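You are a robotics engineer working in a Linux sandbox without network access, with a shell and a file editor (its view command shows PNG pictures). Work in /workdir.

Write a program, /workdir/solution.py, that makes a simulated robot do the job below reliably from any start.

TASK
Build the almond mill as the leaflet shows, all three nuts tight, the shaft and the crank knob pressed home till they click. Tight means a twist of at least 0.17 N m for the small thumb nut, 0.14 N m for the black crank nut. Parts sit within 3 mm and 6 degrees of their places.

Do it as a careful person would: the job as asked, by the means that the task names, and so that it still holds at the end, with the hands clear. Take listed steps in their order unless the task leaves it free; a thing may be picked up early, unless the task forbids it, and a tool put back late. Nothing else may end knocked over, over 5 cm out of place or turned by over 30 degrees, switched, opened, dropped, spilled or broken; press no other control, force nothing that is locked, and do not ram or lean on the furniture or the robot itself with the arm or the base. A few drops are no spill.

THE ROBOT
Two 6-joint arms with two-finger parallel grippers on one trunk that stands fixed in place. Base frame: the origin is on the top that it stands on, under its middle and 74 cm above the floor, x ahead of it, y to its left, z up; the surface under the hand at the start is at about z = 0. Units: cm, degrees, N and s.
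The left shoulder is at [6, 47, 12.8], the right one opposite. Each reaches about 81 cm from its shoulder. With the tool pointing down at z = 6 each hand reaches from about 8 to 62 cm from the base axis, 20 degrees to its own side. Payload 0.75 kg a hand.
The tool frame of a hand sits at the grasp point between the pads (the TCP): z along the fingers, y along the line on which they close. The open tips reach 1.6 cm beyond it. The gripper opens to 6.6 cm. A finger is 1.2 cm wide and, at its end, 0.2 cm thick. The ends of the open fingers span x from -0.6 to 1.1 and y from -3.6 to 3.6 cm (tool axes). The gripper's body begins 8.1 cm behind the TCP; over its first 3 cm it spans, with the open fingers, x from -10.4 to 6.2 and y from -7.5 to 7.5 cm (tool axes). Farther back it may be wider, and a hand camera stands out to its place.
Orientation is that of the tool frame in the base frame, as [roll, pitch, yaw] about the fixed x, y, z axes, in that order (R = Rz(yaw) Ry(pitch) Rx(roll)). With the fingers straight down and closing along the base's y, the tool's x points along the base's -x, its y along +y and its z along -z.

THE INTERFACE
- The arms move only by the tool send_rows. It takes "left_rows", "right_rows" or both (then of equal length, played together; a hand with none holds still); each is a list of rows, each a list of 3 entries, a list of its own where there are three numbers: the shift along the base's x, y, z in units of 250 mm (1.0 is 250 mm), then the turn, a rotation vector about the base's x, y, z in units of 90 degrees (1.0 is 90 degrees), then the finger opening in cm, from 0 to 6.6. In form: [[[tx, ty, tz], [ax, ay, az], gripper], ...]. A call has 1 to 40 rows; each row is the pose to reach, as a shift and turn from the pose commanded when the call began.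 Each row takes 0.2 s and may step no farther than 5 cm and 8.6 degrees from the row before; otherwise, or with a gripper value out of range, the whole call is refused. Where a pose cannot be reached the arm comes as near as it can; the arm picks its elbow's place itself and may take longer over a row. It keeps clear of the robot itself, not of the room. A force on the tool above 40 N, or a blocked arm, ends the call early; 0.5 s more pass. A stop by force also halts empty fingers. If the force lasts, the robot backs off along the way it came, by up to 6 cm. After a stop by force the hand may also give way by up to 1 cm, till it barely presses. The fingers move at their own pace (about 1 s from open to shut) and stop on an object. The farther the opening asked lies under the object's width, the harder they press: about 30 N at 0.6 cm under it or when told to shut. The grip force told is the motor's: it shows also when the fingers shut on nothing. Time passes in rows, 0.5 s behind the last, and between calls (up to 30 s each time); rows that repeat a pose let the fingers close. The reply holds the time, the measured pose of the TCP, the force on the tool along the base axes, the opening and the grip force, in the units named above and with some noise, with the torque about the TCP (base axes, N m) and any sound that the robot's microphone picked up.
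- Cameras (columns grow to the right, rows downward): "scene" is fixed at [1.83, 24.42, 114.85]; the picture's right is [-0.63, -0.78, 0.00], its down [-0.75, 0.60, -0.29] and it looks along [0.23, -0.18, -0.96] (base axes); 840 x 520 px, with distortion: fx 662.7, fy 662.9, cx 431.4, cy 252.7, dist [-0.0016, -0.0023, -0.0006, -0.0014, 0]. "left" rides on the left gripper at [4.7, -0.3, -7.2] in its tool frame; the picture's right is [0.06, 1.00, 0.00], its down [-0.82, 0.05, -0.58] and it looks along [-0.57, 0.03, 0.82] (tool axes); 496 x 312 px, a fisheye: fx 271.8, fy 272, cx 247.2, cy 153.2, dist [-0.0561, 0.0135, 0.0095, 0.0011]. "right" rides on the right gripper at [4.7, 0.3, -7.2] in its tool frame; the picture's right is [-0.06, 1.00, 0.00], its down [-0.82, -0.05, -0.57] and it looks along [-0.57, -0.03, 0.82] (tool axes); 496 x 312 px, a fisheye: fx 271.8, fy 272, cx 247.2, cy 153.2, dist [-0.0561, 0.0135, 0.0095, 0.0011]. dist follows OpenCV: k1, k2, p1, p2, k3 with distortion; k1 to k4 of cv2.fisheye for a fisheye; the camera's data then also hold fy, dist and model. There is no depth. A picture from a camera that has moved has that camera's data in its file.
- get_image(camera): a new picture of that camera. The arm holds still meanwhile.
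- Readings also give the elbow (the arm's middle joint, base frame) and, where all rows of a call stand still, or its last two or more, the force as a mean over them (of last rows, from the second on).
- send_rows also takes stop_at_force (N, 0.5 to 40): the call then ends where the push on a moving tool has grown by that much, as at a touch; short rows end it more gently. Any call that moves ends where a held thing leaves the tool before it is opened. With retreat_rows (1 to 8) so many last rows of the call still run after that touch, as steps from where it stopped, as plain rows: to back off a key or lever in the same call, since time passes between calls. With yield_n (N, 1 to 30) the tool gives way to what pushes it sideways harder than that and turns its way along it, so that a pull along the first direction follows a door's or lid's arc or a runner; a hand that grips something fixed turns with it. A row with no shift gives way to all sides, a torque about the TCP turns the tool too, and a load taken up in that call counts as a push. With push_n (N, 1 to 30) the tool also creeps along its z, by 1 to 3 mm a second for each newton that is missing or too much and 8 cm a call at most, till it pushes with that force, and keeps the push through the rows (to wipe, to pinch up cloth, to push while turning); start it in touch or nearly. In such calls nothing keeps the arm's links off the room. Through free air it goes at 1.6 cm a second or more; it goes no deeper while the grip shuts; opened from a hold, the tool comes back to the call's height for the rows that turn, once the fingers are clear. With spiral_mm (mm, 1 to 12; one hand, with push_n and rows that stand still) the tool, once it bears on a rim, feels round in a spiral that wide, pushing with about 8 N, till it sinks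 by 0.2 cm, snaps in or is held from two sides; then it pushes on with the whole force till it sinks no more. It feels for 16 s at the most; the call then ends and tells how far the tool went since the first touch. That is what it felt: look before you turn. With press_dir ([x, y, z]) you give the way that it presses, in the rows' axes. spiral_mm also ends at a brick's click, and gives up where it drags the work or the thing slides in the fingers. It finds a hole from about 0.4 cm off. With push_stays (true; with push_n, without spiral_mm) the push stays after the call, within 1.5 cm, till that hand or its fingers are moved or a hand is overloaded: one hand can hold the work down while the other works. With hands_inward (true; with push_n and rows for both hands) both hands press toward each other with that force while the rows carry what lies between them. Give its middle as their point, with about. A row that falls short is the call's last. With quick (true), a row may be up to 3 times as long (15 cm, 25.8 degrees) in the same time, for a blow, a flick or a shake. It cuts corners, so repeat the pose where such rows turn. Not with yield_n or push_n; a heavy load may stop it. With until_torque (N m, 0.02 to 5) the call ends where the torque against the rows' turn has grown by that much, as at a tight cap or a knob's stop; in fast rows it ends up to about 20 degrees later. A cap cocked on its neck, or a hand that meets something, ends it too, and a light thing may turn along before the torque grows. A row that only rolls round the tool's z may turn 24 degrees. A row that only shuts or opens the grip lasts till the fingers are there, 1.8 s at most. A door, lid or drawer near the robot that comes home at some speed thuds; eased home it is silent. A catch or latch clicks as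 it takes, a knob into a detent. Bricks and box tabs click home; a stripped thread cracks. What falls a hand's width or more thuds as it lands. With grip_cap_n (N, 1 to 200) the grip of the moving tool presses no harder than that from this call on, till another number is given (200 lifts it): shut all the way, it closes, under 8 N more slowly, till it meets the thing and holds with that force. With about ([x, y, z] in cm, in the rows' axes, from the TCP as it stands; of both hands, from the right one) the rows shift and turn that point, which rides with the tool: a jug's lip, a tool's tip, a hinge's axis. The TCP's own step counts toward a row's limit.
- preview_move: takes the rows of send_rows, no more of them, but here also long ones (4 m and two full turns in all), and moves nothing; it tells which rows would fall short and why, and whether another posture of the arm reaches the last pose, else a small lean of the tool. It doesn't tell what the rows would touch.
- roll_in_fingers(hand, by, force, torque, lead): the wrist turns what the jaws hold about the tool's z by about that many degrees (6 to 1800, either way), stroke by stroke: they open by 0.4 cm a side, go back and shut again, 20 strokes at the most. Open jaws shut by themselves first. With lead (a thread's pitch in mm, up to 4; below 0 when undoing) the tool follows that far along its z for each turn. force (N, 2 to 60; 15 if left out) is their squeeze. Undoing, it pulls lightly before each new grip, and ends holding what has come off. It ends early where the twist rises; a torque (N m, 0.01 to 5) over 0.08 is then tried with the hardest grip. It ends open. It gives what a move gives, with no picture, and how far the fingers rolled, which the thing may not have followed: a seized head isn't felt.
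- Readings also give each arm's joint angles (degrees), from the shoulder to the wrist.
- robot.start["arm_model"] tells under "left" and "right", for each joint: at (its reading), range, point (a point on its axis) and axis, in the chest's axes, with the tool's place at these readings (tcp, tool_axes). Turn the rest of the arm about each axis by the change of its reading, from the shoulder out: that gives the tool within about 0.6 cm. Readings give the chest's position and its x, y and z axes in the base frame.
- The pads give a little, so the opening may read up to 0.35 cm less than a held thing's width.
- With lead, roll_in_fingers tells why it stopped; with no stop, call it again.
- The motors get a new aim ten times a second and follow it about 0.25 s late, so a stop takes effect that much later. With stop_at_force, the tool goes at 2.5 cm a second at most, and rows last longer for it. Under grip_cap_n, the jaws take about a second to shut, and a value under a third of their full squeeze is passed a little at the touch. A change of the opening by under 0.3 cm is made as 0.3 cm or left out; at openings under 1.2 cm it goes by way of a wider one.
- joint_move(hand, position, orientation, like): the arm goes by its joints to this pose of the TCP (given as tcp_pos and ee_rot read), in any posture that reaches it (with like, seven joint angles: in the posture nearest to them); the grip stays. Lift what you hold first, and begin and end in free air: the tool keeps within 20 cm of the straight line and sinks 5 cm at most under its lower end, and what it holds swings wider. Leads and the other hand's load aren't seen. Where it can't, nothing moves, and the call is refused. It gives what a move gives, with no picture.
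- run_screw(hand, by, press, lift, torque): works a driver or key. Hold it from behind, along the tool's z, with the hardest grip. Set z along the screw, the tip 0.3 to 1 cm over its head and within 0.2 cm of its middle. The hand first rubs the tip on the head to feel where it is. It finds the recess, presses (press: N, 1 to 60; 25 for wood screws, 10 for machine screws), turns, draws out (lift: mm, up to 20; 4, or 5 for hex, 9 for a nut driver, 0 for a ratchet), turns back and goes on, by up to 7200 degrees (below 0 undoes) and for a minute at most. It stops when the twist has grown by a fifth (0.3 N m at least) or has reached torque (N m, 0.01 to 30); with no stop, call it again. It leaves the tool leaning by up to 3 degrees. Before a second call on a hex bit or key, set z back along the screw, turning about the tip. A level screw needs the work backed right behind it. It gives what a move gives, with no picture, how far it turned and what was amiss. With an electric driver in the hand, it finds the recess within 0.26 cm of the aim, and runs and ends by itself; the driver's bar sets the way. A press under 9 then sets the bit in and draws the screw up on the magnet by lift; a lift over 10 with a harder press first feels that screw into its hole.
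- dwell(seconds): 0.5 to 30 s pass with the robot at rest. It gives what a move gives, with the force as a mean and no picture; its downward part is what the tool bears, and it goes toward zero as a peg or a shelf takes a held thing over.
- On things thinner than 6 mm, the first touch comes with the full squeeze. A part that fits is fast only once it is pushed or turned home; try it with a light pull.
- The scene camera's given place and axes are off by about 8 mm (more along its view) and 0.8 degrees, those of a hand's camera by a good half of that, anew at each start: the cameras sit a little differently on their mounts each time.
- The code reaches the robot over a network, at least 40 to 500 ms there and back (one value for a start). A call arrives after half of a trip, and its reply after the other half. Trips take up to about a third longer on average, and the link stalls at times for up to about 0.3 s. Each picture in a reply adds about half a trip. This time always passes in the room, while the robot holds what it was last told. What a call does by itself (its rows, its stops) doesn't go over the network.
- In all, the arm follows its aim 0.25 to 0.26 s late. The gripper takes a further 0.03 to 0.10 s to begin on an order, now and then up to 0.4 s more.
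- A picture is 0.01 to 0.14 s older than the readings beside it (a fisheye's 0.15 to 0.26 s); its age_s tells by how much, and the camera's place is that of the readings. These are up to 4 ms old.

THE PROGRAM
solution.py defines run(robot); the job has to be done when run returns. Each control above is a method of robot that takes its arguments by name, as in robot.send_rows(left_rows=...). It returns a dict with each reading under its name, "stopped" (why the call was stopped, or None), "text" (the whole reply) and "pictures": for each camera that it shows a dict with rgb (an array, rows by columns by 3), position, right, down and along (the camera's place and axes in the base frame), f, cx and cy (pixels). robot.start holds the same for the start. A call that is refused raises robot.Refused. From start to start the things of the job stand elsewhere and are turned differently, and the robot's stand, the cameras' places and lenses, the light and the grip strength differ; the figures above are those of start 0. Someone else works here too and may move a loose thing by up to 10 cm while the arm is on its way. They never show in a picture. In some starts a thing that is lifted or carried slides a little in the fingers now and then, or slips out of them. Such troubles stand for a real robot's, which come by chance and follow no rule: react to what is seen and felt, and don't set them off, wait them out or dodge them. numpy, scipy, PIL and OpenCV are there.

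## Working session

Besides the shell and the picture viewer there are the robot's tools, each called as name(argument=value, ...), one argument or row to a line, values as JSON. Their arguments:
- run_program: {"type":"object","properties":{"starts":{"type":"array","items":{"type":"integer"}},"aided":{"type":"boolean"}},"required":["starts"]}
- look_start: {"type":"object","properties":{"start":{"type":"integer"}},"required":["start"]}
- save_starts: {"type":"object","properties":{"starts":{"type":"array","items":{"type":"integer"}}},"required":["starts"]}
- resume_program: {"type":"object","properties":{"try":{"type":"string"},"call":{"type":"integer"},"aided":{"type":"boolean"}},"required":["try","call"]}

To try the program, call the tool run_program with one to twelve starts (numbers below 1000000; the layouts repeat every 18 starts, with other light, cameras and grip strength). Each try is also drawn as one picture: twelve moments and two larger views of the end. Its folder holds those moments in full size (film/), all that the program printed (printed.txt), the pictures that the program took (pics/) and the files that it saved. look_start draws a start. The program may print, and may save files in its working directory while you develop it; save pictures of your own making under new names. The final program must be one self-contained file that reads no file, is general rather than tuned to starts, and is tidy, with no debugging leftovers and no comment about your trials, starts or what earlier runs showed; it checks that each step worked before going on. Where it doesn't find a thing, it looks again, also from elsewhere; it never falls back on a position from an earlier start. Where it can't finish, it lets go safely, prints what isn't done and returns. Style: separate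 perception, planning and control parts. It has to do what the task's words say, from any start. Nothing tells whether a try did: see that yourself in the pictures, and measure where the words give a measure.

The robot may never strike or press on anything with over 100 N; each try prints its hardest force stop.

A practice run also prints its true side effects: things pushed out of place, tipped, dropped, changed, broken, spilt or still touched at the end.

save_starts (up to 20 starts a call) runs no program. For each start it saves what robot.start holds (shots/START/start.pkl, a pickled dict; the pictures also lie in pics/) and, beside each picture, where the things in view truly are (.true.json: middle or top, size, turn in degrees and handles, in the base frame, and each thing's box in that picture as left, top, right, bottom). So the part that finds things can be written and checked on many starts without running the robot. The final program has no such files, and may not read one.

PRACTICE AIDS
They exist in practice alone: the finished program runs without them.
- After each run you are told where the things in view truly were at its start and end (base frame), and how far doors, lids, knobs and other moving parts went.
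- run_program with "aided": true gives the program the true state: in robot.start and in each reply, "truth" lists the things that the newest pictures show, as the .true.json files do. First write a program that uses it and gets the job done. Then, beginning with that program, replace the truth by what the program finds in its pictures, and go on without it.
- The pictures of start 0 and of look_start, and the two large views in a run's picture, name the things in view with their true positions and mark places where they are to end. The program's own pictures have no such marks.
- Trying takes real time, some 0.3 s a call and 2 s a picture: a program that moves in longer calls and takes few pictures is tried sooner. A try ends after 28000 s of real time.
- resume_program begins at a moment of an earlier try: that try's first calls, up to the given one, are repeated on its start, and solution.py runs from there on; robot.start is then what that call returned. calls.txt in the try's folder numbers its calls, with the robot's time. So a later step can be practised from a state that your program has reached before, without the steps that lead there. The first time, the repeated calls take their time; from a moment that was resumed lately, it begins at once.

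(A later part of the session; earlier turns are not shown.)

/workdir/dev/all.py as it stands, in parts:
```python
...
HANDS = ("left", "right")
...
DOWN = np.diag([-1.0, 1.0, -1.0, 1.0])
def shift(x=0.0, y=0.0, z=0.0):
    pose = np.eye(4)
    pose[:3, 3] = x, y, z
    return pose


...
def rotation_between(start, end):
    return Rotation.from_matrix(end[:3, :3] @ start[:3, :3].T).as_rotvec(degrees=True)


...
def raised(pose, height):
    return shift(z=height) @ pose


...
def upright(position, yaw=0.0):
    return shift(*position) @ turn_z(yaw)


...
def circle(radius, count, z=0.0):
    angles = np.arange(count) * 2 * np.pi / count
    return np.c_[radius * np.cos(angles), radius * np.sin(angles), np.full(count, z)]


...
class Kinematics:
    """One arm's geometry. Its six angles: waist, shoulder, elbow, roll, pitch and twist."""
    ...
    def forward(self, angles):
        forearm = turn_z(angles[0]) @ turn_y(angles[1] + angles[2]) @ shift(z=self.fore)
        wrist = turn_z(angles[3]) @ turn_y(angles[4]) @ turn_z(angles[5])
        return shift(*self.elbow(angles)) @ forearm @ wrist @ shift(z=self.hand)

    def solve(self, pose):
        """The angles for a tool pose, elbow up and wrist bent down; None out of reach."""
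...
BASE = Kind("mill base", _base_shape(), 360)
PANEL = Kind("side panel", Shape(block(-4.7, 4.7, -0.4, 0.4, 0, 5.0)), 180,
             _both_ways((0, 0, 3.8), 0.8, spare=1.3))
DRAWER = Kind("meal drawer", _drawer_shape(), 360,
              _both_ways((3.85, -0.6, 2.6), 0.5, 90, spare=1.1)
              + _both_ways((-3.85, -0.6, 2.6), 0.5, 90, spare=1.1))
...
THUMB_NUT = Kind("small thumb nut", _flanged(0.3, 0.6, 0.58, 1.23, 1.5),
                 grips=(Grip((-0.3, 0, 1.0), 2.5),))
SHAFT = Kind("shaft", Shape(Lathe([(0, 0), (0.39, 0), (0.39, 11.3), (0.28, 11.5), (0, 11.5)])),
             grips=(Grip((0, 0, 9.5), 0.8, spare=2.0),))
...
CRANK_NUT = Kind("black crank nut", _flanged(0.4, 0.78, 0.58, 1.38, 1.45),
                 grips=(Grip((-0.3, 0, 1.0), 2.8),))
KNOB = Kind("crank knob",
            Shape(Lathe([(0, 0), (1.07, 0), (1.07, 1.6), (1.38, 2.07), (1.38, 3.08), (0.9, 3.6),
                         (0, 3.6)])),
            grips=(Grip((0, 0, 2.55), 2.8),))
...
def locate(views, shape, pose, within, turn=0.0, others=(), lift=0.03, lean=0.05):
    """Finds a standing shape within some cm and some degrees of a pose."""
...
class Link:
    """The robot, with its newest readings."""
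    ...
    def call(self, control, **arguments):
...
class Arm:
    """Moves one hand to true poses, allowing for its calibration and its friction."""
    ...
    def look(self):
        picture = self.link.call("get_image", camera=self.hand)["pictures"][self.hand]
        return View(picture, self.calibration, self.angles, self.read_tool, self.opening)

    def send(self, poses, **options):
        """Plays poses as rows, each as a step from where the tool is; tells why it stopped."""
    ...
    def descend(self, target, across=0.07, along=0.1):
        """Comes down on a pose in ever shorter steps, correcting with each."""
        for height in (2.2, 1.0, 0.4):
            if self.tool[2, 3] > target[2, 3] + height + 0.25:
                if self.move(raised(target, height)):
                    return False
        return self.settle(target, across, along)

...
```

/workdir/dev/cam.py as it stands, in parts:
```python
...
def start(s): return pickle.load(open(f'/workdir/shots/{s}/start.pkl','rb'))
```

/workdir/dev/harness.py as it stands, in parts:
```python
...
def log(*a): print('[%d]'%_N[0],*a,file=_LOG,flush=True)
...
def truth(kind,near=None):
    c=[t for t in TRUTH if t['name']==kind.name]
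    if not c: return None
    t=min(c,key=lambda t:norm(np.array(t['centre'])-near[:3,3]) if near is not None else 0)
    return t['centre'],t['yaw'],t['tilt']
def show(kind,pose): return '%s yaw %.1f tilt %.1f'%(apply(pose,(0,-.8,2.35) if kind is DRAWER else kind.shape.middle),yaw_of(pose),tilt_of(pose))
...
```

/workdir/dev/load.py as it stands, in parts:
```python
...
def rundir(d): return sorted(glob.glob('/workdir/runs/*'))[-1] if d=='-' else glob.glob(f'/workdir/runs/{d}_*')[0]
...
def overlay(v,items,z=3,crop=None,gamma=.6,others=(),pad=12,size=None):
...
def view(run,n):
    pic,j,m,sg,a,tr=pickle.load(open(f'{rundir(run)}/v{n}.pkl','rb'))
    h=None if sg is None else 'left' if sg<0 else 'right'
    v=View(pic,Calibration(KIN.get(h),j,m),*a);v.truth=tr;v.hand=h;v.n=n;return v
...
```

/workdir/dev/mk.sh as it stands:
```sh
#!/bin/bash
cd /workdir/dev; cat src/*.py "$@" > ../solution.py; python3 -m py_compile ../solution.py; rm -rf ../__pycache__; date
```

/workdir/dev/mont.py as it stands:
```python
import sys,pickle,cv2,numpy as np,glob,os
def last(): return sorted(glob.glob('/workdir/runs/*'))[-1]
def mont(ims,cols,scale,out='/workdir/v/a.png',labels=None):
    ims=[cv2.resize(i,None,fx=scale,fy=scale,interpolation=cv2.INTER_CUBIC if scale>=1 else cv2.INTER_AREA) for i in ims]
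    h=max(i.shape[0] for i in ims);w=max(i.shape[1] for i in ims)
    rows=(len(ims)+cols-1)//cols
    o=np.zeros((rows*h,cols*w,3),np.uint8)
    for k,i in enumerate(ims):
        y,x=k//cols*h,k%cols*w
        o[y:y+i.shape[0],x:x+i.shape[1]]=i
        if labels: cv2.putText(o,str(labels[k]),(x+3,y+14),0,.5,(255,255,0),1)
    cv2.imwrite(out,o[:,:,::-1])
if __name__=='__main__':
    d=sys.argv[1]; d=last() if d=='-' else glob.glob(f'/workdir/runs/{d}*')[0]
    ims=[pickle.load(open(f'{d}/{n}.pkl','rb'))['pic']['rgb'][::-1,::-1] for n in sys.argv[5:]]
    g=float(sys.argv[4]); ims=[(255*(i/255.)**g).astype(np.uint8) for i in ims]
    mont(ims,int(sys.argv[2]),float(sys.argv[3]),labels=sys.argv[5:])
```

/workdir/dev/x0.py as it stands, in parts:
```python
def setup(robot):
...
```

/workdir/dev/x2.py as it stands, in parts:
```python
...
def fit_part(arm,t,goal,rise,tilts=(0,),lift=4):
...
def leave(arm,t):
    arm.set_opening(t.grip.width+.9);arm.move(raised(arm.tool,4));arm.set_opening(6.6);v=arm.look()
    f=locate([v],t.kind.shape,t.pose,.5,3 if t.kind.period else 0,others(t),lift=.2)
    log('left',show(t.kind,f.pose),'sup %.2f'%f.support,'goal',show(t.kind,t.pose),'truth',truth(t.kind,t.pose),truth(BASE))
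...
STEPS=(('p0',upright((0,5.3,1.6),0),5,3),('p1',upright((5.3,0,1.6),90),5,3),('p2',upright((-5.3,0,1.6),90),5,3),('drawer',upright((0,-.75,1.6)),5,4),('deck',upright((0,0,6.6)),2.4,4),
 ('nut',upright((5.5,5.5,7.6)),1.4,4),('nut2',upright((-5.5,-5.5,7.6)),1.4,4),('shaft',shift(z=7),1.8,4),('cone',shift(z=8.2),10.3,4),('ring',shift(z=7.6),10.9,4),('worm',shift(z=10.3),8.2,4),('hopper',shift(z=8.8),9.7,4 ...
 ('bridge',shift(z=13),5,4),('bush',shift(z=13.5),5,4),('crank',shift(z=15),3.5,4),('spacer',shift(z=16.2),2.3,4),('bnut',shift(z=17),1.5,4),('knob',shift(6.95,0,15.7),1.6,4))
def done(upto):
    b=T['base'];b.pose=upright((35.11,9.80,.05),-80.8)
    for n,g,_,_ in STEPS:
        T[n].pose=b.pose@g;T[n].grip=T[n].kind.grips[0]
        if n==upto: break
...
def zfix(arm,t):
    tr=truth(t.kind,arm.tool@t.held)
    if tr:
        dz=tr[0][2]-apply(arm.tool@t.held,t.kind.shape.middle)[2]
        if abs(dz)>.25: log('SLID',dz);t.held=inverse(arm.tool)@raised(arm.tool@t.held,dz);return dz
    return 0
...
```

```bash
cd /workdir/dev; cat >> x2.py <<'E'
def lower(arm,t,tool,rise):
    tool=raised(tool,-zfix(arm,t))
    arm.descend(raised(tool,rise+.3),.08,.25)
    log('hover',t.kind.name,'believed',show(t.kind,arm.tool@t.held),'truth',truth(t.kind,arm.tool@t.held),'base',truth(BASE))
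    if t.kind is not PANEL:
        v=arm.look();_pk.dump((t.kind.name,v.tool@t.held,T['base'].pose),open('h%d.pkl'%v.n,'wb'))
    for push in (2,3,5,8):
        arm.send([arm.tool]*2,push_n=push,spiral_mm=3,press_dir=[0,0,-1])
        h=arm.tool[2,3]-tool[2,3];log('h %.2f'%h,'xy',(arm.tool-tool)[:2,3],'truth',truth(t.kind,arm.tool@t.held),truth(BASE))
        if h<.25 or t.kind in (THUMB_NUT,CRANK_NUT,SHAFT,KNOB): return True
E
cat > x3.py <<'E'
def run(robot):
    setup(robot);arm=arms['left'];done('p2');leave(arm,T['p2'])
    for n,goal,rise,lift in STEPS[3:6]:
        t=T[n]
        if not fit_part(arm,t,goal,rise,lift=lift): return
        if n!='nut': leave(arm,t)
    for k in range(3):
        r=link.call('roll_in_fingers',hand='left',by=360,lead=1.5,torque=.22);log(r['text'],truth(t.kind,t.pose),truth(BASE))
    arm.look()
E
./mk.sh harness.py x0.py x2.py x3.py
```

```text
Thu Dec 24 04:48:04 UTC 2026
```

resume_program(
  try="010_start0",
  call=114,
  aided=true,
)

```text
start 0: the program ran to its end; ended at 239 s after 29 calls; force stops 0; side effects: mill drawer is still touched; picture: runs/011_start0/film.png
truly, at the start (base frame, cm): mill base middle [35.1, 9.7, 4.5], turned -81.0 degrees; side panel middle [40.6, 26.5, 2.9], turned -90.0 degrees; side panel middle [44.6, 26.5, 2.9], turned -90.0 degrees; side panel middle [48.6, 26.5, 2.9], turned -90.0 degrees; meal drawer middle [14.6, 11.1, 2.4], turned -176.0 degrees; green deck plate middle [44.7, 48.4, 1.1], turned -112.0 degrees; cone burr middle [42.8, -15.3, 1.1], turned -162.0 degrees; ring burr middle [15.8, -8.7, 1.1], turned -176.0 degrees; feed worm middle [24.7, -25.8, 1.1], turned -54.0 degrees; copper hopper middle [53.8, -20.3, 2.4], turned 97.0 degrees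; black bridge middle [39.4, -25.7, 0.7], turned 146.0 degrees; brass bush middle [49.2, 7.3, 0.8], turned 128.0 degrees; mill crank middle [13.9, -1.2, 1.1], turned 178.0 degrees; copper spacer middle [18.5, -27.5, 0.4], turned 46.0 degrees; small thumb nut middle [12.6, 36.4, 0.8], turned -168.0 degrees; small thumb nut middle [22.8, 31.7, 0.8], turned -32.0 degrees
truly, at the end (base frame, cm): mill base middle [35.1, 9.7, 4.5], turned -81.0 degrees; side panel middle [40.4, 10.5, 4.1], turned -81.0 degrees; side panel middle [36.0, 4.4, 4.1], turned 9.0 degrees; side panel middle [34.4, 14.9, 4.1], turned 9.0 degrees; meal drawer middle [33.4, 9.4, 5.5], turned -81.0 degrees; green deck plate middle [44.7, 48.4, 1.1], turned -112.0 degrees; cone burr middle [42.8, -15.3, 1.1], turned -162.0 degrees; ring burr middle [15.8, -8.7, 1.1], turned -176.0 degrees; feed worm middle [24.7, -25.8, 1.1], turned -54.0 degrees; copper hopper middle [53.8, -20.3, 2.4], turned 97.0 degrees; black bridge middle [39.4, -25.7, 0.7], turned 146.0 degrees; brass bush middle [49.2, 7.3, 0.8], turned 128.0 degrees; mill crank middle [13.9, -1.2, 1.1], turned 178.0 degrees; copper spacer middle [18.5, -27.5, 0.4], turned 46.0 degrees; small thumb nut middle [12.6, 36.4, 0.8], turned -168.0 degrees; small thumb nut middle [22.8, 31.7, 0.8], turned -32.0 degrees
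```

```bash
cd /workdir; d=$(ls -d runs/* | tail -1); echo $d; grep -v '\. send l [0-9]*  t' $d/log.txt | cut -c1-300
```

```text
runs/011_start0
[4] left [33.92 14.88  4.62] yaw 9.0 tilt 0.0 sup 0.94 goal [34.26 15.03  4.15] yaw 9.2 tilt 0.0 truth ([34.4, 14.9, 4.1], 9.0, 0) ([35.1, 9.7, 4.5], -81.0, 0)
[4] ===== meal drawer 5.396464919563212 0
[7] seen meal drawer [14.59 11.11  2.38] yaw -175.9 tilt 0.0 sup 0.90 truth ([14.6, 11.1, 2.4], -176.0, 0)
[12] at grasp True [-0.    0.04 -0.05] [-0.2  -0.15  0.23]
[13] closed 0.42 nominal 0.5 [-0.    0.07 -0.07]
[15] held meal drawer d [ 0.03 -0.03 -0.01] [-0.1  -0.32  1.07] sup 0.84 518 [14.51 11.23  6.18] yaw -176.9 tilt 0.2 truth ([14.6, 11.2, 6.1], -177.0, 0)
[24] hover meal drawer believed [33.42  9.57  9.2 ] yaw -80.6 tilt 0.1 truth ([33.6, 9.6, 9.2], -82.0, 0) base ([35.1, 9.7, 4.5], -81.0, 0)
[26]    . send l 2 {'push_n': 2, 'spiral_mm': 3, 'press_dir': [0, 0, -1]} t 211.9 [34.55, 5.19, 9.11] F [1.1, -0.7, 0.6] Tz 0.05 w 0.42 29.3 the left tool went since the first touch: [-0.04, -0.12, -0.8] stopped in row 2 (left hand): it sank and bears again, or is held from two sides; the commanded 
[26] h 4.14 xy [-0.04 -0.37] truth ([33.7, 9.2, 8.1], -83.0, 9) ([35.1, 9.7, 4.5], -81.0, 0)
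[27]    . send l 2 {'push_n': 3, 'spiral_mm': 3, 'press_dir': [0, 0, -1]} t 216.5 [34.5, 5.19, 8.49] F [2.2, -2.1, 0.7] Tz 0.06 w 0.42 29.7 the left tool went since the first touch: [-0.05, 0.0, -0.57] stopped in row 2 (left hand): it sank and bears again, or is held from two sides; the commanded po
[27] h 3.52 xy [-0.08 -0.37] truth ([33.6, 9.2, 7.4], -83.0, 15) ([35.1, 9.7, 4.5], -81.0, 0)
[28]    . send l 2 {'push_n': 5, 'spiral_mm': 3, 'press_dir': [0, 0, -1]} t 220.3 [34.47, 5.2, 7.64] F [1.2, -2.1, 1.0] Tz -0.04 w 0.42 29.9 the left tool went since the first touch: [-0.01, 0.01, -0.62] stopped in row 2 (left hand): it sank and bears again, or is held from two sides; the commanded 
[28] h 2.66 xy [-0.11 -0.36] truth ([33.6, 9.2, 6.6], -83.0, 23) ([35.1, 9.7, 4.5], -81.0, 0)
[29]    . send l 2 {'push_n': 8, 'spiral_mm': 3, 'press_dir': [0, 0, -1]} t 238.7 [34.4, 5.49, 6.37] F [2.4, -3.8, 8.2] Tz 0.02 w 0.42 29.9 the left tool went since the first touch: [-0.1, 0.28, -0.62]
[29] h 1.39 xy [-0.17 -0.08] truth ([33.4, 9.4, 5.5], -81.0, 21) ([35.1, 9.7, 4.5], -81.0, 0)
[29] lowered None
```

```bash
cd /workdir; tail -18 runs/011_start0/log.txt | cut -c1-420; ls runs/011_start0/film; cd dev; cat > t.py <<'E'
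from load import *
ims=[]
v=view('011',25);_,p,b=pickle.load(open(rundir('011')+'/h25.pkl','rb'))
ims.append(overlay(v,[(DRAWER.shape,p),(BASE.shape,b)],z=2.2))
v=view('011',7)
ims.append(overlay(v,[(DRAWER.shape,locate([v],DRAWER.shape,upright((14.6,10.35,0),-176),1,3).pose)],z=2.2))
mont(ims,1,1)
E
python3 t.py
```

```text
[17]    . send l 2  t 197.8 [34.63, 5.61, 11.94] F [7.5, -10.2, 0.1] Tz -0.07 w 0.42 29.8
[18]    . send l 2  t 199.0 [34.57, 5.48, 11.26] F [7.6, -12.0, 0.0] Tz 0.04 w 0.42 30.4
[19]    . send l 2  t 200.1 [34.62, 5.6, 10.71] F [6.9, -10.7, -0.8] Tz 0.1 w 0.42 29.9
[20]    . send l 2  t 201.2 [34.59, 5.66, 10.1] F [3.3, -6.2, 1.0] Tz 0.03 w 0.42 29.9
[21]    . send l 2  t 202.3 [34.58, 5.68, 10.51] F [-4.8, 8.0, -3.5] Tz -0.03 w 0.42 29.9
[22]    . send l 2  t 203.5 [34.69, 5.55, 10.55] F [-4.7, 7.8, -2.2] Tz -0.03 w 0.42 30.5
[23]    . send l 2  t 204.6 [34.76, 5.51, 10.44] F [1.6, -0.9, 2.7] Tz -0.04 w 0.42 29.9
[24]    . send l 2  t 205.7 [34.45, 5.58, 10.17] F [-6.5, 8.9, -2.3] Tz 0.03 w 0.42 30.0
[24] hover meal drawer believed [33.42  9.57  9.2 ] yaw -80.6 tilt 0.1 truth ([33.6, 9.6, 9.2], -82.0, 0) base ([35.1, 9.7, 4.5], -81.0, 0)
[26]    . send l 2 {'push_n': 2, 'spiral_mm': 3, 'press_dir': [0, 0, -1]} t 211.9 [34.55, 5.19, 9.11] F [1.1, -0.7, 0.6] Tz 0.05 w 0.42 29.3 the left tool went since the first touch: [-0.04, -0.12, -0.8] stopped in row 2 (left hand): it sank and bears again, or is held from two sides; the commanded pose is now the measured one
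[26] h 4.14 xy [-0.04 -0.37] truth ([33.7, 9.2, 8.1], -83.0, 9) ([35.1, 9.7, 4.5], -81.0, 0)
[27]    . send l 2 {'push_n': 3, 'spiral_mm': 3, 'press_dir': [0, 0, -1]} t 216.5 [34.5, 5.19, 8.49] F [2.2, -2.1, 0.7] Tz 0.06 w 0.42 29.7 the left tool went since the first touch: [-0.05, 0.0, -0.57] stopped in row 2 (left hand): it sank and bears again, or is held from two sides; the commanded pose is now the measured one
[27] h 3.52 xy [-0.08 -0.37] truth ([33.6, 9.2, 7.4], -83.0, 15) ([35.1, 9.7, 4.5], -81.0, 0)
[28]    . send l 2 {'push_n': 5, 'spiral_mm': 3, 'press_dir': [0, 0, -1]} t 220.3 [34.47, 5.2, 7.64] F [1.2, -2.1, 1.0] Tz -0.04 w 0.42 29.9 the left tool went since the first touch: [-0.01, 0.01, -0.62] stopped in row 2 (left hand): it sank and bears again, or is held from two sides; the commanded pose is now the measured one
[28] h 2.66 xy [-0.11 -0.36] truth ([33.6, 9.2, 6.6], -83.0, 23) ([35.1, 9.7, 4.5], -81.0, 0)
[29]    . send l 2 {'push_n': 8, 'spiral_mm': 3, 'press_dir': [0, 0, -1]} t 238.7 [34.4, 5.49, 6.37] F [2.4, -3.8, 8.2] Tz 0.02 w 0.42 29.9 the left tool went since the first touch: [-0.1, 0.28, -0.62]
[29] h 1.39 xy [-0.17 -0.08] truth ([33.4, 9.4, 5.5], -81.0, 21) ([35.1, 9.7, 4.5], -81.0, 0)
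[29] lowered None
00_128s.png
01_136s.png
02_144s.png
03_152s.png
04_169s.png
05_179s.png
06_179s.png
07_189s.png
08_199s.png
09_212s.png
10_239s.png
11_239s.png
```

View /workdir/v/a.png

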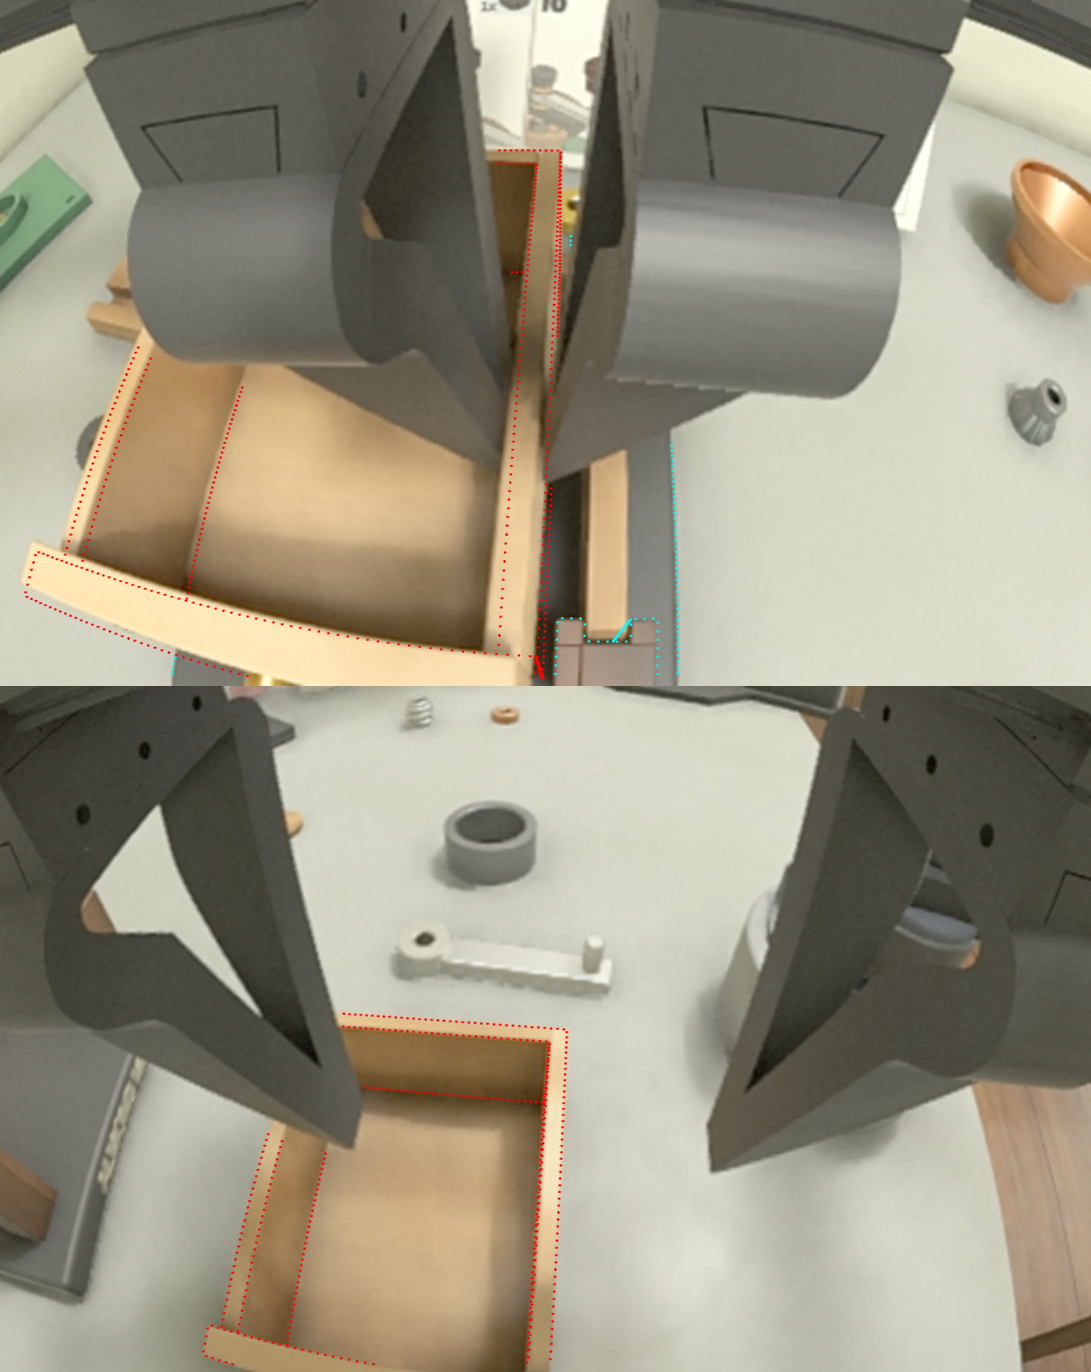

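View /workdir/runs/011_start0/film.png

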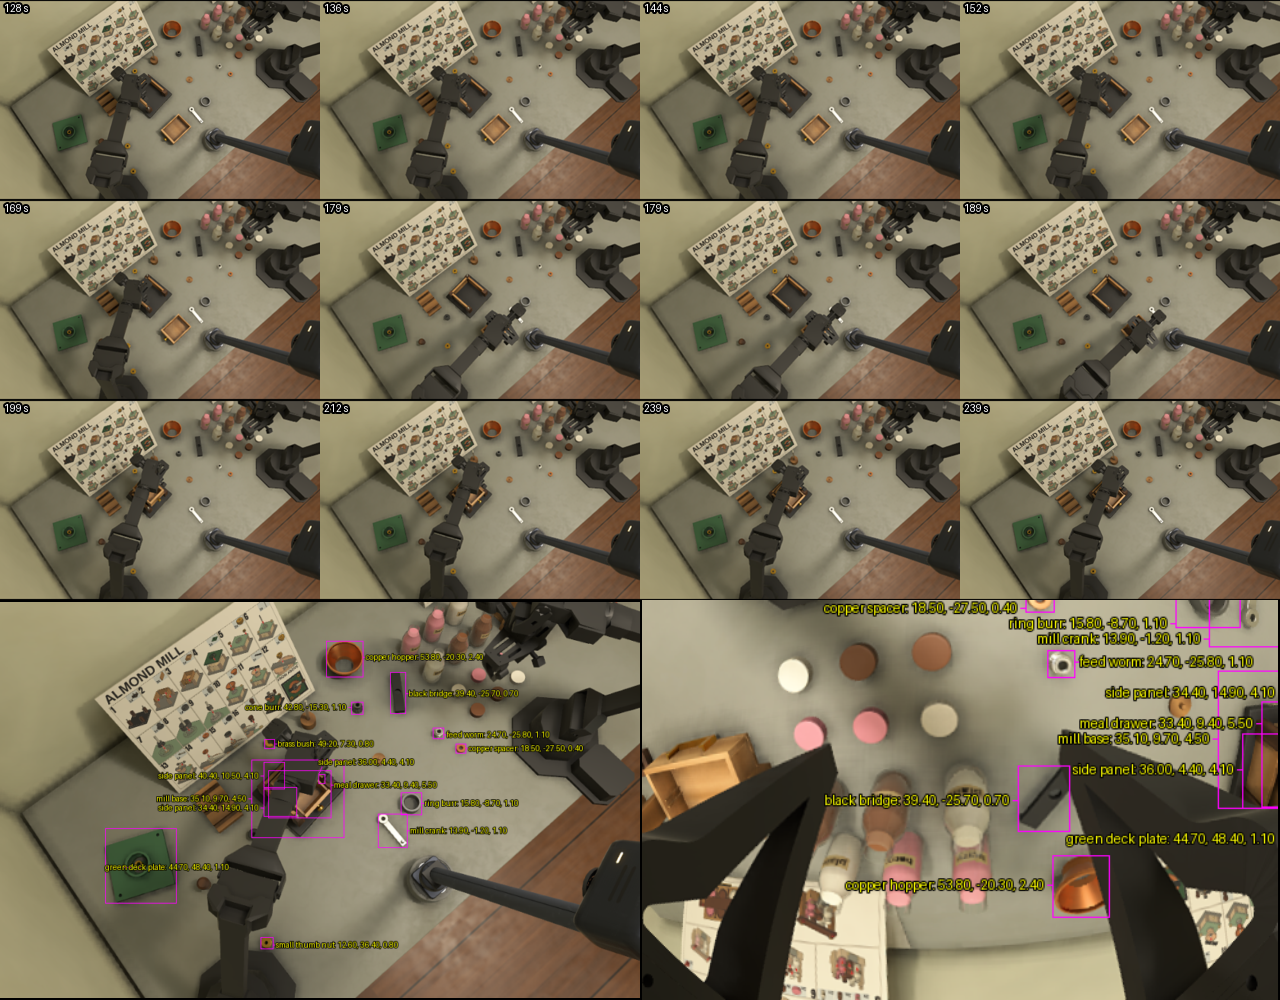

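```bash
cd /workdir/dev; cat > x4.py <<'E'
def run(robot):
    t0=_time.time()
    link=Link(robot);arms={h:Arm(link,h) for h in HANDS};rng=np.random.default_rng(1);R=[]
    aim={}
    for h,p in (('left',(33,14,20)),('right',(25,-22,20))):
        link.call('joint_move',hand=h,position=list(p),orientation=[180,0,180]);aim[h]=shift(*p)@DOWN
    q0={h:arms[h].kinematics.solve(aim[h]) for h in HANDS};off={h:np.zeros(6) for h in HANDS};sg={h:np.ones(6) for h in HANDS}
    for k in range(150):
        a={};n=int(rng.choice([1,2,2,4]))
        for h in HANDS:
            flip=(rng.random(6)<.2)|(off[h]*sg[h]>1.5);sg[h]=np.where(flip,-sg[h],sg[h])
            off[h]=off[h]+sg[h]*rng.random(6)*rng.choice([0,.2,.5,1.],6,p=[.15,.35,.35,.15])*(k%15!=14)
            P=arms[h].kinematics.forward(q0[h]+off[h])
            a[h+'_rows']=[[((P[:3,3]-aim[h][:3,3])/25).tolist(),(rotation_between(aim[h],P)/90).tolist(),6.6]]*n;aim[h]=P
        r=link.call('send_rows',**a)
        R.append(dict(n=n,t=r['time_s'],text=r['text'],**{h:dict(aim=q0[h]+off[h],q=arms[h].angles,p=r[h+'_tcp_pos'],F=r[h+'_wrist_force'],T=r[h+'_ft_torque'],elbow=r[h+'_elbow']) for h in HANDS}))
    _pk.dump(R,open('servo.pkl','wb'));print(_time.ctime(t0),_time.time()-t0)
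E
./mk.sh harness.py x4.py
```

```text
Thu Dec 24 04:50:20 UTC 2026
```

run_program(
  starts=[0,1,2,3],
  aided=true,
)

```text
start 0: the program ran to its end; ended at 181 s after 152 calls; force stops 0; side effects: none; picture: runs/012_start0/film.png
truly, at the start (base frame, cm): mill base middle [35.1, 9.7, 4.5], turned -81.0 degrees; side panel middle [40.6, 26.5, 2.9], turned -90.0 degrees; side panel middle [44.6, 26.5, 2.9], turned -90.0 degrees; side panel middle [48.6, 26.5, 2.9], turned -90.0 degrees; meal drawer middle [14.6, 11.1, 2.4], turned -176.0 degrees; green deck plate middle [44.7, 48.4, 1.1], turned -112.0 degrees; cone burr middle [42.8, -15.3, 1.1], turned -162.0 degrees; ring burr middle [15.8, -8.7, 1.1], turned -176.0 degrees; feed worm middle [24.7, -25.8, 1.1], turned -54.0 degrees; copper hopper middle [53.8, -20.3, 2.4], turned 97.0 degrees; black bridge middle [39.4, -25.7, 0.7], turned 146.0 degrees; brass bush middle [49.2, 7.3, 0.8], turned 128.0 degrees; mill crank middle [13.9, -1.2, 1.1], turned 178.0 degrees; copper spacer middle [18.5, -27.5, 0.4], turned 46.0 degrees; small thumb nut middle [12.6, 36.4, 0.8], turned -168.0 degrees; small thumb nut middle [22.8, 31.7, 0.8], turned -32.0 degrees
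truly, at the end (base frame, cm): mill base middle [35.1, 9.7, 4.5], turned -81.0 degrees; side panel middle [40.6, 26.5, 2.9], turned -90.0 degrees; side panel middle [44.6, 26.5, 2.9], turned -90.0 degrees; side panel middle [48.6, 26.5, 2.9], turned -90.0 degrees; meal drawer middle [14.6, 11.1, 2.4], turned -176.0 degrees; green deck plate middle [44.7, 48.4, 1.1], turned -112.0 degrees; cone burr middle [42.8, -15.3, 1.1], turned -162.0 degrees; ring burr middle [15.8, -8.7, 1.1], turned -176.0 degrees; feed worm middle [24.7, -25.8, 1.1], turned -54.0 degrees; copper hopper middle [53.8, -20.3, 2.4], turned 97.0 degrees; black bridge middle [39.4, -25.7, 0.7], turned 146.0 degrees; brass bush middle [49.2, 7.3, 0.8], turned 128.0 degrees; mill crank middle [13.9, -1.2, 1.1], turned 178.0 degrees; copper spacer middle [18.5, -27.5, 0.4], turned 46.0 degrees; small thumb nut middle [12.6, 36.4, 0.8], turned -168.0 degrees; small thumb nut middle [22.8, 31.7, 0.8], turned -32.0 degrees
Thu Dec 24 04:50:34 2026 88.58792614936829

start 1: the program ran to its end; ended at 158 s after 152 calls; force stops 0; side effects: none; picture: runs/012_start1/film.png
truly, at the start (base frame, cm): mill base middle [27.8, 12.8, 4.5], turned -75.0 degrees; side panel middle [40.6, 26.5, 2.9], turned -90.0 degrees; side panel middle [44.6, 26.5, 2.9], turned -90.0 degrees; side panel middle [48.6, 26.5, 2.9], turned -90.0 degrees; meal drawer middle [24.4, 35.3, 2.4], turned 2.0 degrees; green deck plate middle [45.1, 49.9, 1.1], turned -162.0 degrees; cone burr middle [11.3, 8.7, 1.1], turned -105.0 degrees; ring burr middle [20.5, -3.9, 1.1], turned -61.0 degrees; feed worm middle [31.2, -16.0, 1.1], turned -91.0 degrees; copper hopper middle [54.1, -21.6, 2.4],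 turned 99.0 degrees; black bridge middle [39.8, -8.1, 0.7], turned 112.0 degrees; brass bush middle [47.4, 11.1, 0.8], turned 48.0 degrees; mill crank middle [24.0, -15.9, 1.1], turned -75.0 degrees; copper spacer middle [42.0, 13.3, 0.4], turned -62.0 degrees; small thumb nut middle [33.6, 27.7, 0.8], turned 126.0 degrees; small thumb nut middle [7.9, 15.0, 0.8], turned 90.0 degrees
truly, at the end (base frame, cm): mill base middle [27.8, 12.8, 4.5], turned -75.0 degrees; side panel middle [40.6, 26.5, 2.9], turned -90.0 degrees; side panel middle [44.6, 26.5, 2.9], turned -90.0 degrees; side panel middle [48.6, 26.5, 2.9], turned -90.0 degrees; meal drawer middle [24.4, 35.3, 2.4], turned 2.0 degrees; green deck plate middle [45.1, 49.9, 1.1], turned -162.0 degrees; cone burr middle [11.3, 8.7, 1.1], turned -105.0 degrees; ring burr middle [20.5, -3.9, 1.1], turned -61.0 degrees; feed worm middle [31.2, -16.0, 1.1], turned -91.0 degrees; copper hopper middle [54.1, -21.6, 2.4], turned 99.0 degrees; black bridge middle [39.8, -8.1, 0.7], turned 112.0 degrees; brass bush middle [47.4, 11.1, 0.8], turned 48.0 degrees; mill crank middle [24.0, -15.9, 1.1], turned -75.0 degrees; copper spacer middle [42.0, 13.3, 0.4], turned -62.0 degrees; small thumb nut middle [33.6, 27.7, 0.8], turned 126.0 degrees; small thumb nut middle [7.9, 15.0, 0.8], turned 90.0 degrees
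Thu Dec 24 04:50:38 2026 79.70741581916809

start 2: the program ran to its end; ended at 183 s after 152 calls; force stops 0; side effects: none; picture: runs/012_start2/film.png
truly, at the start (base frame, cm): mill base middle [34.6, 10.0, 4.5], turned -90.0 degrees; side panel middle [40.6, 26.5, 2.9], turned -90.0 degrees; side panel middle [44.6, 26.5, 2.9], turned -90.0 degrees; side panel middle [48.6, 26.5, 2.9], turned -90.0 degrees; meal drawer middle [17.4, 17.6, 2.4], turned -96.0 degrees; green deck plate middle [30.9, 42.5, 1.1], turned 41.0 degrees; cone burr middle [62.0, -15.7, 1.1], turned -97.0 degrees; ring burr middle [35.7, -13.4, 1.1], turned -131.0 degrees; feed worm middle [29.8, 28.2, 1.1], turned 140.0 degrees; copper hopper middle [45.5, -16.4, 2.4], turned -90.0 degrees; black bridge middle [23.9, -7.5, 0.7], turned 97.0 degrees; brass bush middle [39.8, -4.4, 0.8], turned -18.0 degrees; mill crank middle [14.8, -19.8, 1.1], turned 49.0 degrees; copper spacer middle [9.9, 8.4, 0.4], turned 90.0 degrees; small thumb nut middle [47.1, 10.3, 0.8], turned 16.0 degrees; small thumb nut middle [47.5, 37.6, 0.8], turned -22.0 degrees
truly, at the end (base frame, cm): mill base middle [34.6, 10.0, 4.5], turned -90.0 degrees; side panel middle [40.6, 26.5, 2.9], turned -90.0 degrees; side panel middle [44.6, 26.5, 2.9], turned -90.0 degrees; side panel middle [48.6, 26.5, 2.9], turned -90.0 degrees; meal drawer middle [17.4, 17.6, 2.4], turned -96.0 degrees; green deck plate middle [30.9, 42.5, 1.1], turned 41.0 degrees; cone burr middle [62.0, -15.7, 1.1], turned -97.0 degrees; ring burr middle [35.7, -13.4, 1.1], turned -131.0 degrees; feed worm middle [29.8, 28.2, 1.1], turned 140.0 degrees; copper hopper middle [45.5, -16.4, 2.4], turned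 -90.0 degrees; black bridge middle [23.9, -7.5, 0.7], turned 97.0 degrees; brass bush middle [39.8, -4.4, 0.8], turned -18.0 degrees; mill crank middle [14.8, -19.8, 1.1], turned 49.0 degrees; copper spacer middle [9.9, 8.4, 0.4], turned 90.0 degrees; small thumb nut middle [47.1, 10.3, 0.8], turned 16.0 degrees; small thumb nut middle [47.5, 37.6, 0.8], turned -22.0 degrees
Thu Dec 24 04:50:37 2026 90.02768564224243

start 3: the program ran to its end; ended at 159 s after 152 calls; force stops 0; side effects: none; picture: runs/012_start3/film.png
truly, at the start (base frame, cm): mill base middle [30.9, 4.2, 4.5], turned -162.0 degrees; side panel middle [35.6, 21.5, 2.9], turned -90.0 degrees; side panel middle [39.6, 21.5, 2.9], turned -90.0 degrees; side panel middle [43.6, 21.5, 2.9], turned -90.0 degrees; meal drawer middle [11.0, 22.2, 2.4], turned -95.0 degrees; green deck plate middle [43.2, 35.1, 1.1], turned -87.0 degrees; cone burr middle [17.4, -0.2, 1.1], turned 30.0 degrees; ring burr middle [10.5, -0.8, 1.1], turned -8.0 degrees; feed worm middle [33.2, -8.8, 1.1], turned 19.0 degrees; copper hopper middle [36.3, -29.9, 2.4], turned -93.0 degrees; black bridge middle [24.3, -31.7, 0.7], turned -111.0 degrees; brass bush middle [8.5, -15.2, 0.8], turned -84.0 degrees; mill crank middle [22.2, -13.5, 1.1], turned -116.0 degrees; copper spacer middle [28.7, -16.2, 0.4], turned 139.0 degrees; small thumb nut middle [4.1, 32.5, 0.8], turned 174.0 degrees; small thumb nut middle [24.6, 21.2, 0.8], turned -159.0 degrees
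truly, at the end (base frame, cm): mill base middle [30.9, 4.2, 4.5], turned -162.0 degrees; side panel middle [35.6, 21.5, 2.9], turned -90.0 degrees; side panel middle [39.6, 21.5, 2.9], turned -90.0 degrees; side panel middle [43.6, 21.5, 2.9], turned -90.0 degrees; meal drawer middle [11.0, 22.2, 2.4], turned -95.0 degrees; green deck plate middle [43.2, 35.1, 1.1], turned -87.0 degrees; cone burr middle [17.4, -0.2, 1.1], turned 30.0 degrees; ring burr middle [10.5, -0.8, 1.1], turned -8.0 degrees; feed worm middle [33.2, -8.8, 1.1], turned 19.0 degrees; copper hopper middle [36.3, -29.9, 2.4], turned -93.0 degrees; black bridge middle [24.3, -31.7, 0.7], turned -111.0 degrees; brass bush middle [8.5, -15.2, 0.8], turned -84.0 degrees; mill crank middle [22.2, -13.5, 1.1], turned -116.0 degrees; copper spacer middle [28.7, -16.2, 0.4], turned 139.0 degrees; small thumb nut middle [4.1, 32.5, 0.8], turned 174.0 degrees; small thumb nut middle [24.6, 21.2, 0.8], turned -159.0 degrees
Thu Dec 24 04:50:37 2026 81.08052015304565
```

```bash
cd /workdir; ls runs; ls -l --time-style=full-iso runs/*/servo.pkl; cat runs/012*/printed.txt; python3 -c "
import pickle,glob
R=pickle.load(open(glob.glob('runs/012*/servo.pkl')[0],'rb'))
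print(R[0]['text'],R[0]['n']);print(R[14]['text'],R[14]['n'])"
```

```text
002_start17
003_start0
004_start0
005_start0
006_start0
007_start0
008_start0
009_start0
010_start0
011_start0
012_start0
012_start1
012_start2
012_start3
-rw-r--r-- 1 agent agent  42322 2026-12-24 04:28:57.130450287 +0000 runs/006_start0/servo.pkl
-rw-r--r-- 1 agent agent 218715 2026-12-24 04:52:03.351284848 +0000 runs/012_start0/servo.pkl
-rw-r--r-- 1 agent agent 218992 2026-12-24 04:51:57.917604362 +0000 runs/012_start1/servo.pkl
-rw-r--r-- 1 agent agent 219045 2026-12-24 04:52:07.610896859 +0000 runs/012_start2/servo.pkl
-rw-r--r-- 1 agent agent 219125 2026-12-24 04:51:58.902896492 +0000 runs/012_start3/servo.pkl
Thu Dec 24 04:50:34 2026 88.58792614936829
Thu Dec 24 04:50:38 2026 79.70741581916809
Thu Dec 24 04:50:37 2026 90.02768564224243
Thu Dec 24 04:50:37 2026 81.08052015304565
time_s: 4.7
left_tcp_pos: [32.94, 14.37, 19.2]
left_ee_rot: [178.9, -0.9, 179.9]
left_wrist_force: [-5.3, 6.8, -3.6]
left_ft_torque: [-0.07, -0.02, 0.01]
left_gripper_width: 6.61
left_grip_force: 0.0
left_joint angles: [50.5, 13.6, 0.0, 79.0, 0.0, 88.8, 50.3]
left_elbow: [14.2, 37.12, 40.61]
right_tcp_pos: [24.78, -22.13, 19.34]
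right_ee_rot: [-178.3, -1.4, -180.0]
right_wrist_force: [3.2, 4.9, 2.8]
right_ft_torque: [0.03, -0.07, -0.04]
right_gripper_width: 6.61
right_grip_force: 0.0
right_joint angles: [52.9, -7.1, 0.0, 104.8, 0.1, 84.5, 52.8]
right_elbow: [7.31, -45.31, 43.3]
left joints allow a turn about the tool's z of: [220.0, -120.0]
right joints allow a turn about the tool's z of: [120.0, -220.0]
chest position: [0.02, -0.0, 12.79]
chest axes: [[1.0, 0.0, 0.0], [0.0, 1.0, 0.0], [0.0, 0.0, 1.0]] 2
time_s: 21.0
left_tcp_pos: [34.26, 15.04, 20.05]
left_ee_rot: [178.8, 0.9, -178.1]
left_wrist_force: [1.2, -0.2, -2.4]
left_mean force: [0.43, -0.26, -2.43]
left_ft_torque: [-0.07, -0.07, 0.05]
left_gripper_width: 6.61
left_grip_force: 0.0
left_joint angles: [49.2, 13.5, 0.0, 77.6, -1.4, 89.3, 51.1]
left_elbow: [14.41, 37.31, 40.59]
right_tcp_pos: [24.51, -21.72, 19.34]
right_ee_rot: [178.8, -1.1, 178.1]
right_wrist_force: [1.2, -0.1, -1.1]
right_mean force: [1.71, 0.58, -0.85]
right_ft_torque: [-0.09, -0.02, 0.1]
right_gripper_width: 6.61
right_grip_force: 0.0
right_joint angles: [52.8, -8.5, 0.0, 106.2, 1.6, 81.9, 54.4]
right_elbow: [6.9, -45.79, 43.41]
left joints allow a turn about the tool's z of: [220.0, -120.0]
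right joints allow a turn about the tool's z of: [120.0, -230.0]
chest position: [0.02, -0.0, 12.79]
chest axes: [[1.0, 0.0, 0.0], [0.0, 1.0, 0.0], [0.0, 0.0, 1.0]] 4
```

```bash
cd /workdir/dev; python3 -c "import matplotlib; print(matplotlib.__version__)"; cat > servo2.py <<'E'
from load import *
def jac(K,q):
    P=K.forward(q);return np.array([np.r_[(K.forward(q+e*.01)-P)[:3,3]/100,np.radians(rotation_between(P,K.forward(q+e*.01)))]/np.radians(.01) for e in np.eye(6)])
def data(s,h):
    R=pickle.load(open(f'/workdir/runs/012_start{s}/servo.pkl','rb'));st=pickle.load(open(f'/workdir/shots/{s}/start.pkl','rb'))
    K=Kinematics(st['arm_model'][h],np.array([0,0,12.8]))
    a=np.array([r[h]['aim'] for r in R]);q=np.array([r[h]['q'] for r in R]);p=np.array([r[h]['p'] for r in R])
    res=p-np.array([K.forward(x)[:3,3] for x in q])
    tau=np.array([jac(K,r[h]['q'])@np.r_[r[h]['F'],r[h]['T']] for r in R])
    return a,q,tau,res,np.array([r['n'] for r in R]),np.array([r['t'] for r in R])
def scat(x,y,rx,ry,c=None):
    im=np.full((250,250,3),255,np.uint8);im[125]=200;im[:,125]=200;im[0]=0;im[:,0]=0
    for k,(u,v) in enumerate(zip(x,y)): cv2.circle(im,(int(125+u/rx*125),int(125-v/ry*125)),2,(0,0,200) if c is None or not c[k] else (220,0,0),-1)
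    return im
if __name__=='__main__':
  ims=[]
  for s in range(4):
    for h in HANDS:
        a,q,tau,res,n,t=data(s,h);out=[]
        for j in range(6):
            e=a[1:,j]-q[:-1,j];dq=np.diff(q[:,j])
            f=lambda x:(e-x[0])-np.clip(e-x[0],-x[1],x[1])*(1-x[2])-dq
            r=least_squares(f,[np.median(e),.3,.05],loss='soft_l1',f_scale=.1);lag=a[:,j]-q[:,j];k=np.polyfit(lag,tau[:,j],1)
            out.append('c%5.2f p%.2f cr%.2f r%.2f k%4.0f n%.2f'%(*r.x,r.fun.std(),k[0]*57.3,(np.polyval(k,lag)-tau[:,j]).std()/abs(k[0])))
        print(s,h[0],res.std(0),' | '.join(out))
        if h=='left' and s<2:
            ims+=[scat(a[1:,j]-q[:-1,j],np.diff(q[:,j])+np.random.uniform(-.02,.02,149),1.6,1.2,n[1:]==1) for j in range(6)]+[scat(a[:,j]-q[:,j],tau[:,j],1.6,[1.5,4,3,1,1,.3][j]) for j in range(6)]
  mont(ims,6,1)
E
python3 servo2.py
```

```text
0 l [0.03 0.02 0.03] c-0.04 p0.39 cr0.04 r0.06 k -38 n0.34 | c-0.99 p0.66 cr0.05 r0.06 k -31 n1.17 | c-0.63 p0.46 cr0.13 r0.09 k-239 n0.24 | c 0.02 p0.27 cr0.48 r0.10 k -19 n0.48 | c 0.05 p0.38 cr0.57 r0.15 k -98 n0.55 | c-0.08 p0.29 cr0.18 r0.10 k -13 n0.21
0 r [0.02 0.02 0.02] c 0.06 p0.35 cr0.10 r0.06 k -36 n0.27 | c-0.71 p0.42 cr0.02 r0.07 k -67 n0.42 | c-0.55 p0.61 cr0.12 r0.06 k-163 n0.22 | c-0.08 p0.13 cr0.05 r0.10 k -13 n0.68 | c-0.02 p0.24 cr0.46 r0.12 k   2 n17.01 | c 0.04 p0.27 cr0.18 r0.10 k -13 n0.21
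1 l [0.02 0.02 0.03] c-0.02 p0.38 cr0.04 r0.06 k -35 n0.34 | c-0.96 p0.61 cr0.04 r0.05 k -28 n1.21 | c-0.63 p0.36 cr0.16 r0.10 k-236 n0.27 | c 0.05 p0.26 cr0.44 r0.10 k -23 n0.35 | c 0.03 p0.19 cr0.47 r0.17 k-149 n0.31 | c-0.05 p0.33 cr0.17 r0.10 k -11 n0.26
1 r [0.02 0.02 0.02] c 0.06 p0.32 cr0.10 r0.07 k -36 n0.27 | c-0.71 p0.43 cr0.05 r0.07 k -66 n0.38 | c-0.49 p0.46 cr0.13 r0.07 k-166 n0.25 | c-0.02 p0.32 cr0.44 r0.12 k -17 n0.49 | c-0.05 p0.30 cr0.53 r0.11 k -22 n1.52 | c 0.08 p0.30 cr0.21 r0.12 k  -9 n0.32
2 l [0.02 0.02 0.03] c-0.05 p0.31 cr0.07 r0.06 k -39 n0.29 | c-0.97 p0.61 cr0.03 r0.06 k -11 n3.69 | c-0.69 p0.51 cr0.11 r0.10 k-240 n0.22 | c 0.04 p0.20 cr0.37 r0.10 k -14 n0.55 | c 0.10 p0.95 cr0.68 r0.14 k -98 n0.57 | c-0.06 p0.33 cr0.14 r0.10 k -14 n0.20
2 r [0.02 0.02 0.02] c 0.08 p0.37 cr0.14 r0.07 k -27 n0.41 | c-0.73 p0.49 cr0.08 r0.07 k -68 n0.43 | c-0.57 p0.51 cr0.10 r0.06 k-178 n0.21 | c-0.10 p0.42 cr0.47 r0.13 k -22 n0.40 | c-0.05 p0.16 cr0.34 r0.13 k -38 n0.88 | c 0.13 p0.39 cr0.23 r0.12 k -10 n0.32
3 l [0.02 0.02 0.03] c 0.00 p0.36 cr0.08 r0.06 k -37 n0.32 | c-0.96 p0.72 cr0.05 r0.06 k -37 n1.04 | c-0.70 p0.39 cr0.08 r0.08 k-251 n0.23 | c 0.02 p0.14 cr0.19 r0.10 k -18 n0.48 | c 0.08 p0.20 cr0.41 r0.14 k-117 n0.45 | c-0.03 p0.42 cr0.19 r0.10 k -13 n0.23
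3 r [0.02 0.02 0.02] c 0.04 p0.34 cr0.04 r0.07 k -32 n0.29 | c-0.69 p0.52 cr0.08 r0.07 k -69 n0.37 | c-0.62 p0.42 cr0.12 r0.07 k-175 n0.23 | c 0.01 p0.22 cr0.21 r0.10 k -16 n0.53 | c 0.01 p0.21 cr0.55 r0.12 k -20 n1.62 | c 0.07 p0.44 cr0.11 r0.11 k -12 n0.27Traceback (most recent call last):
  File "<string>", line 1, in <module>
    import matplotlib; print(matplotlib.__version__)
    ^^^^^^^^^^^^^^^^^
ModuleNotFoundError: No module named 'matplotlib'
```

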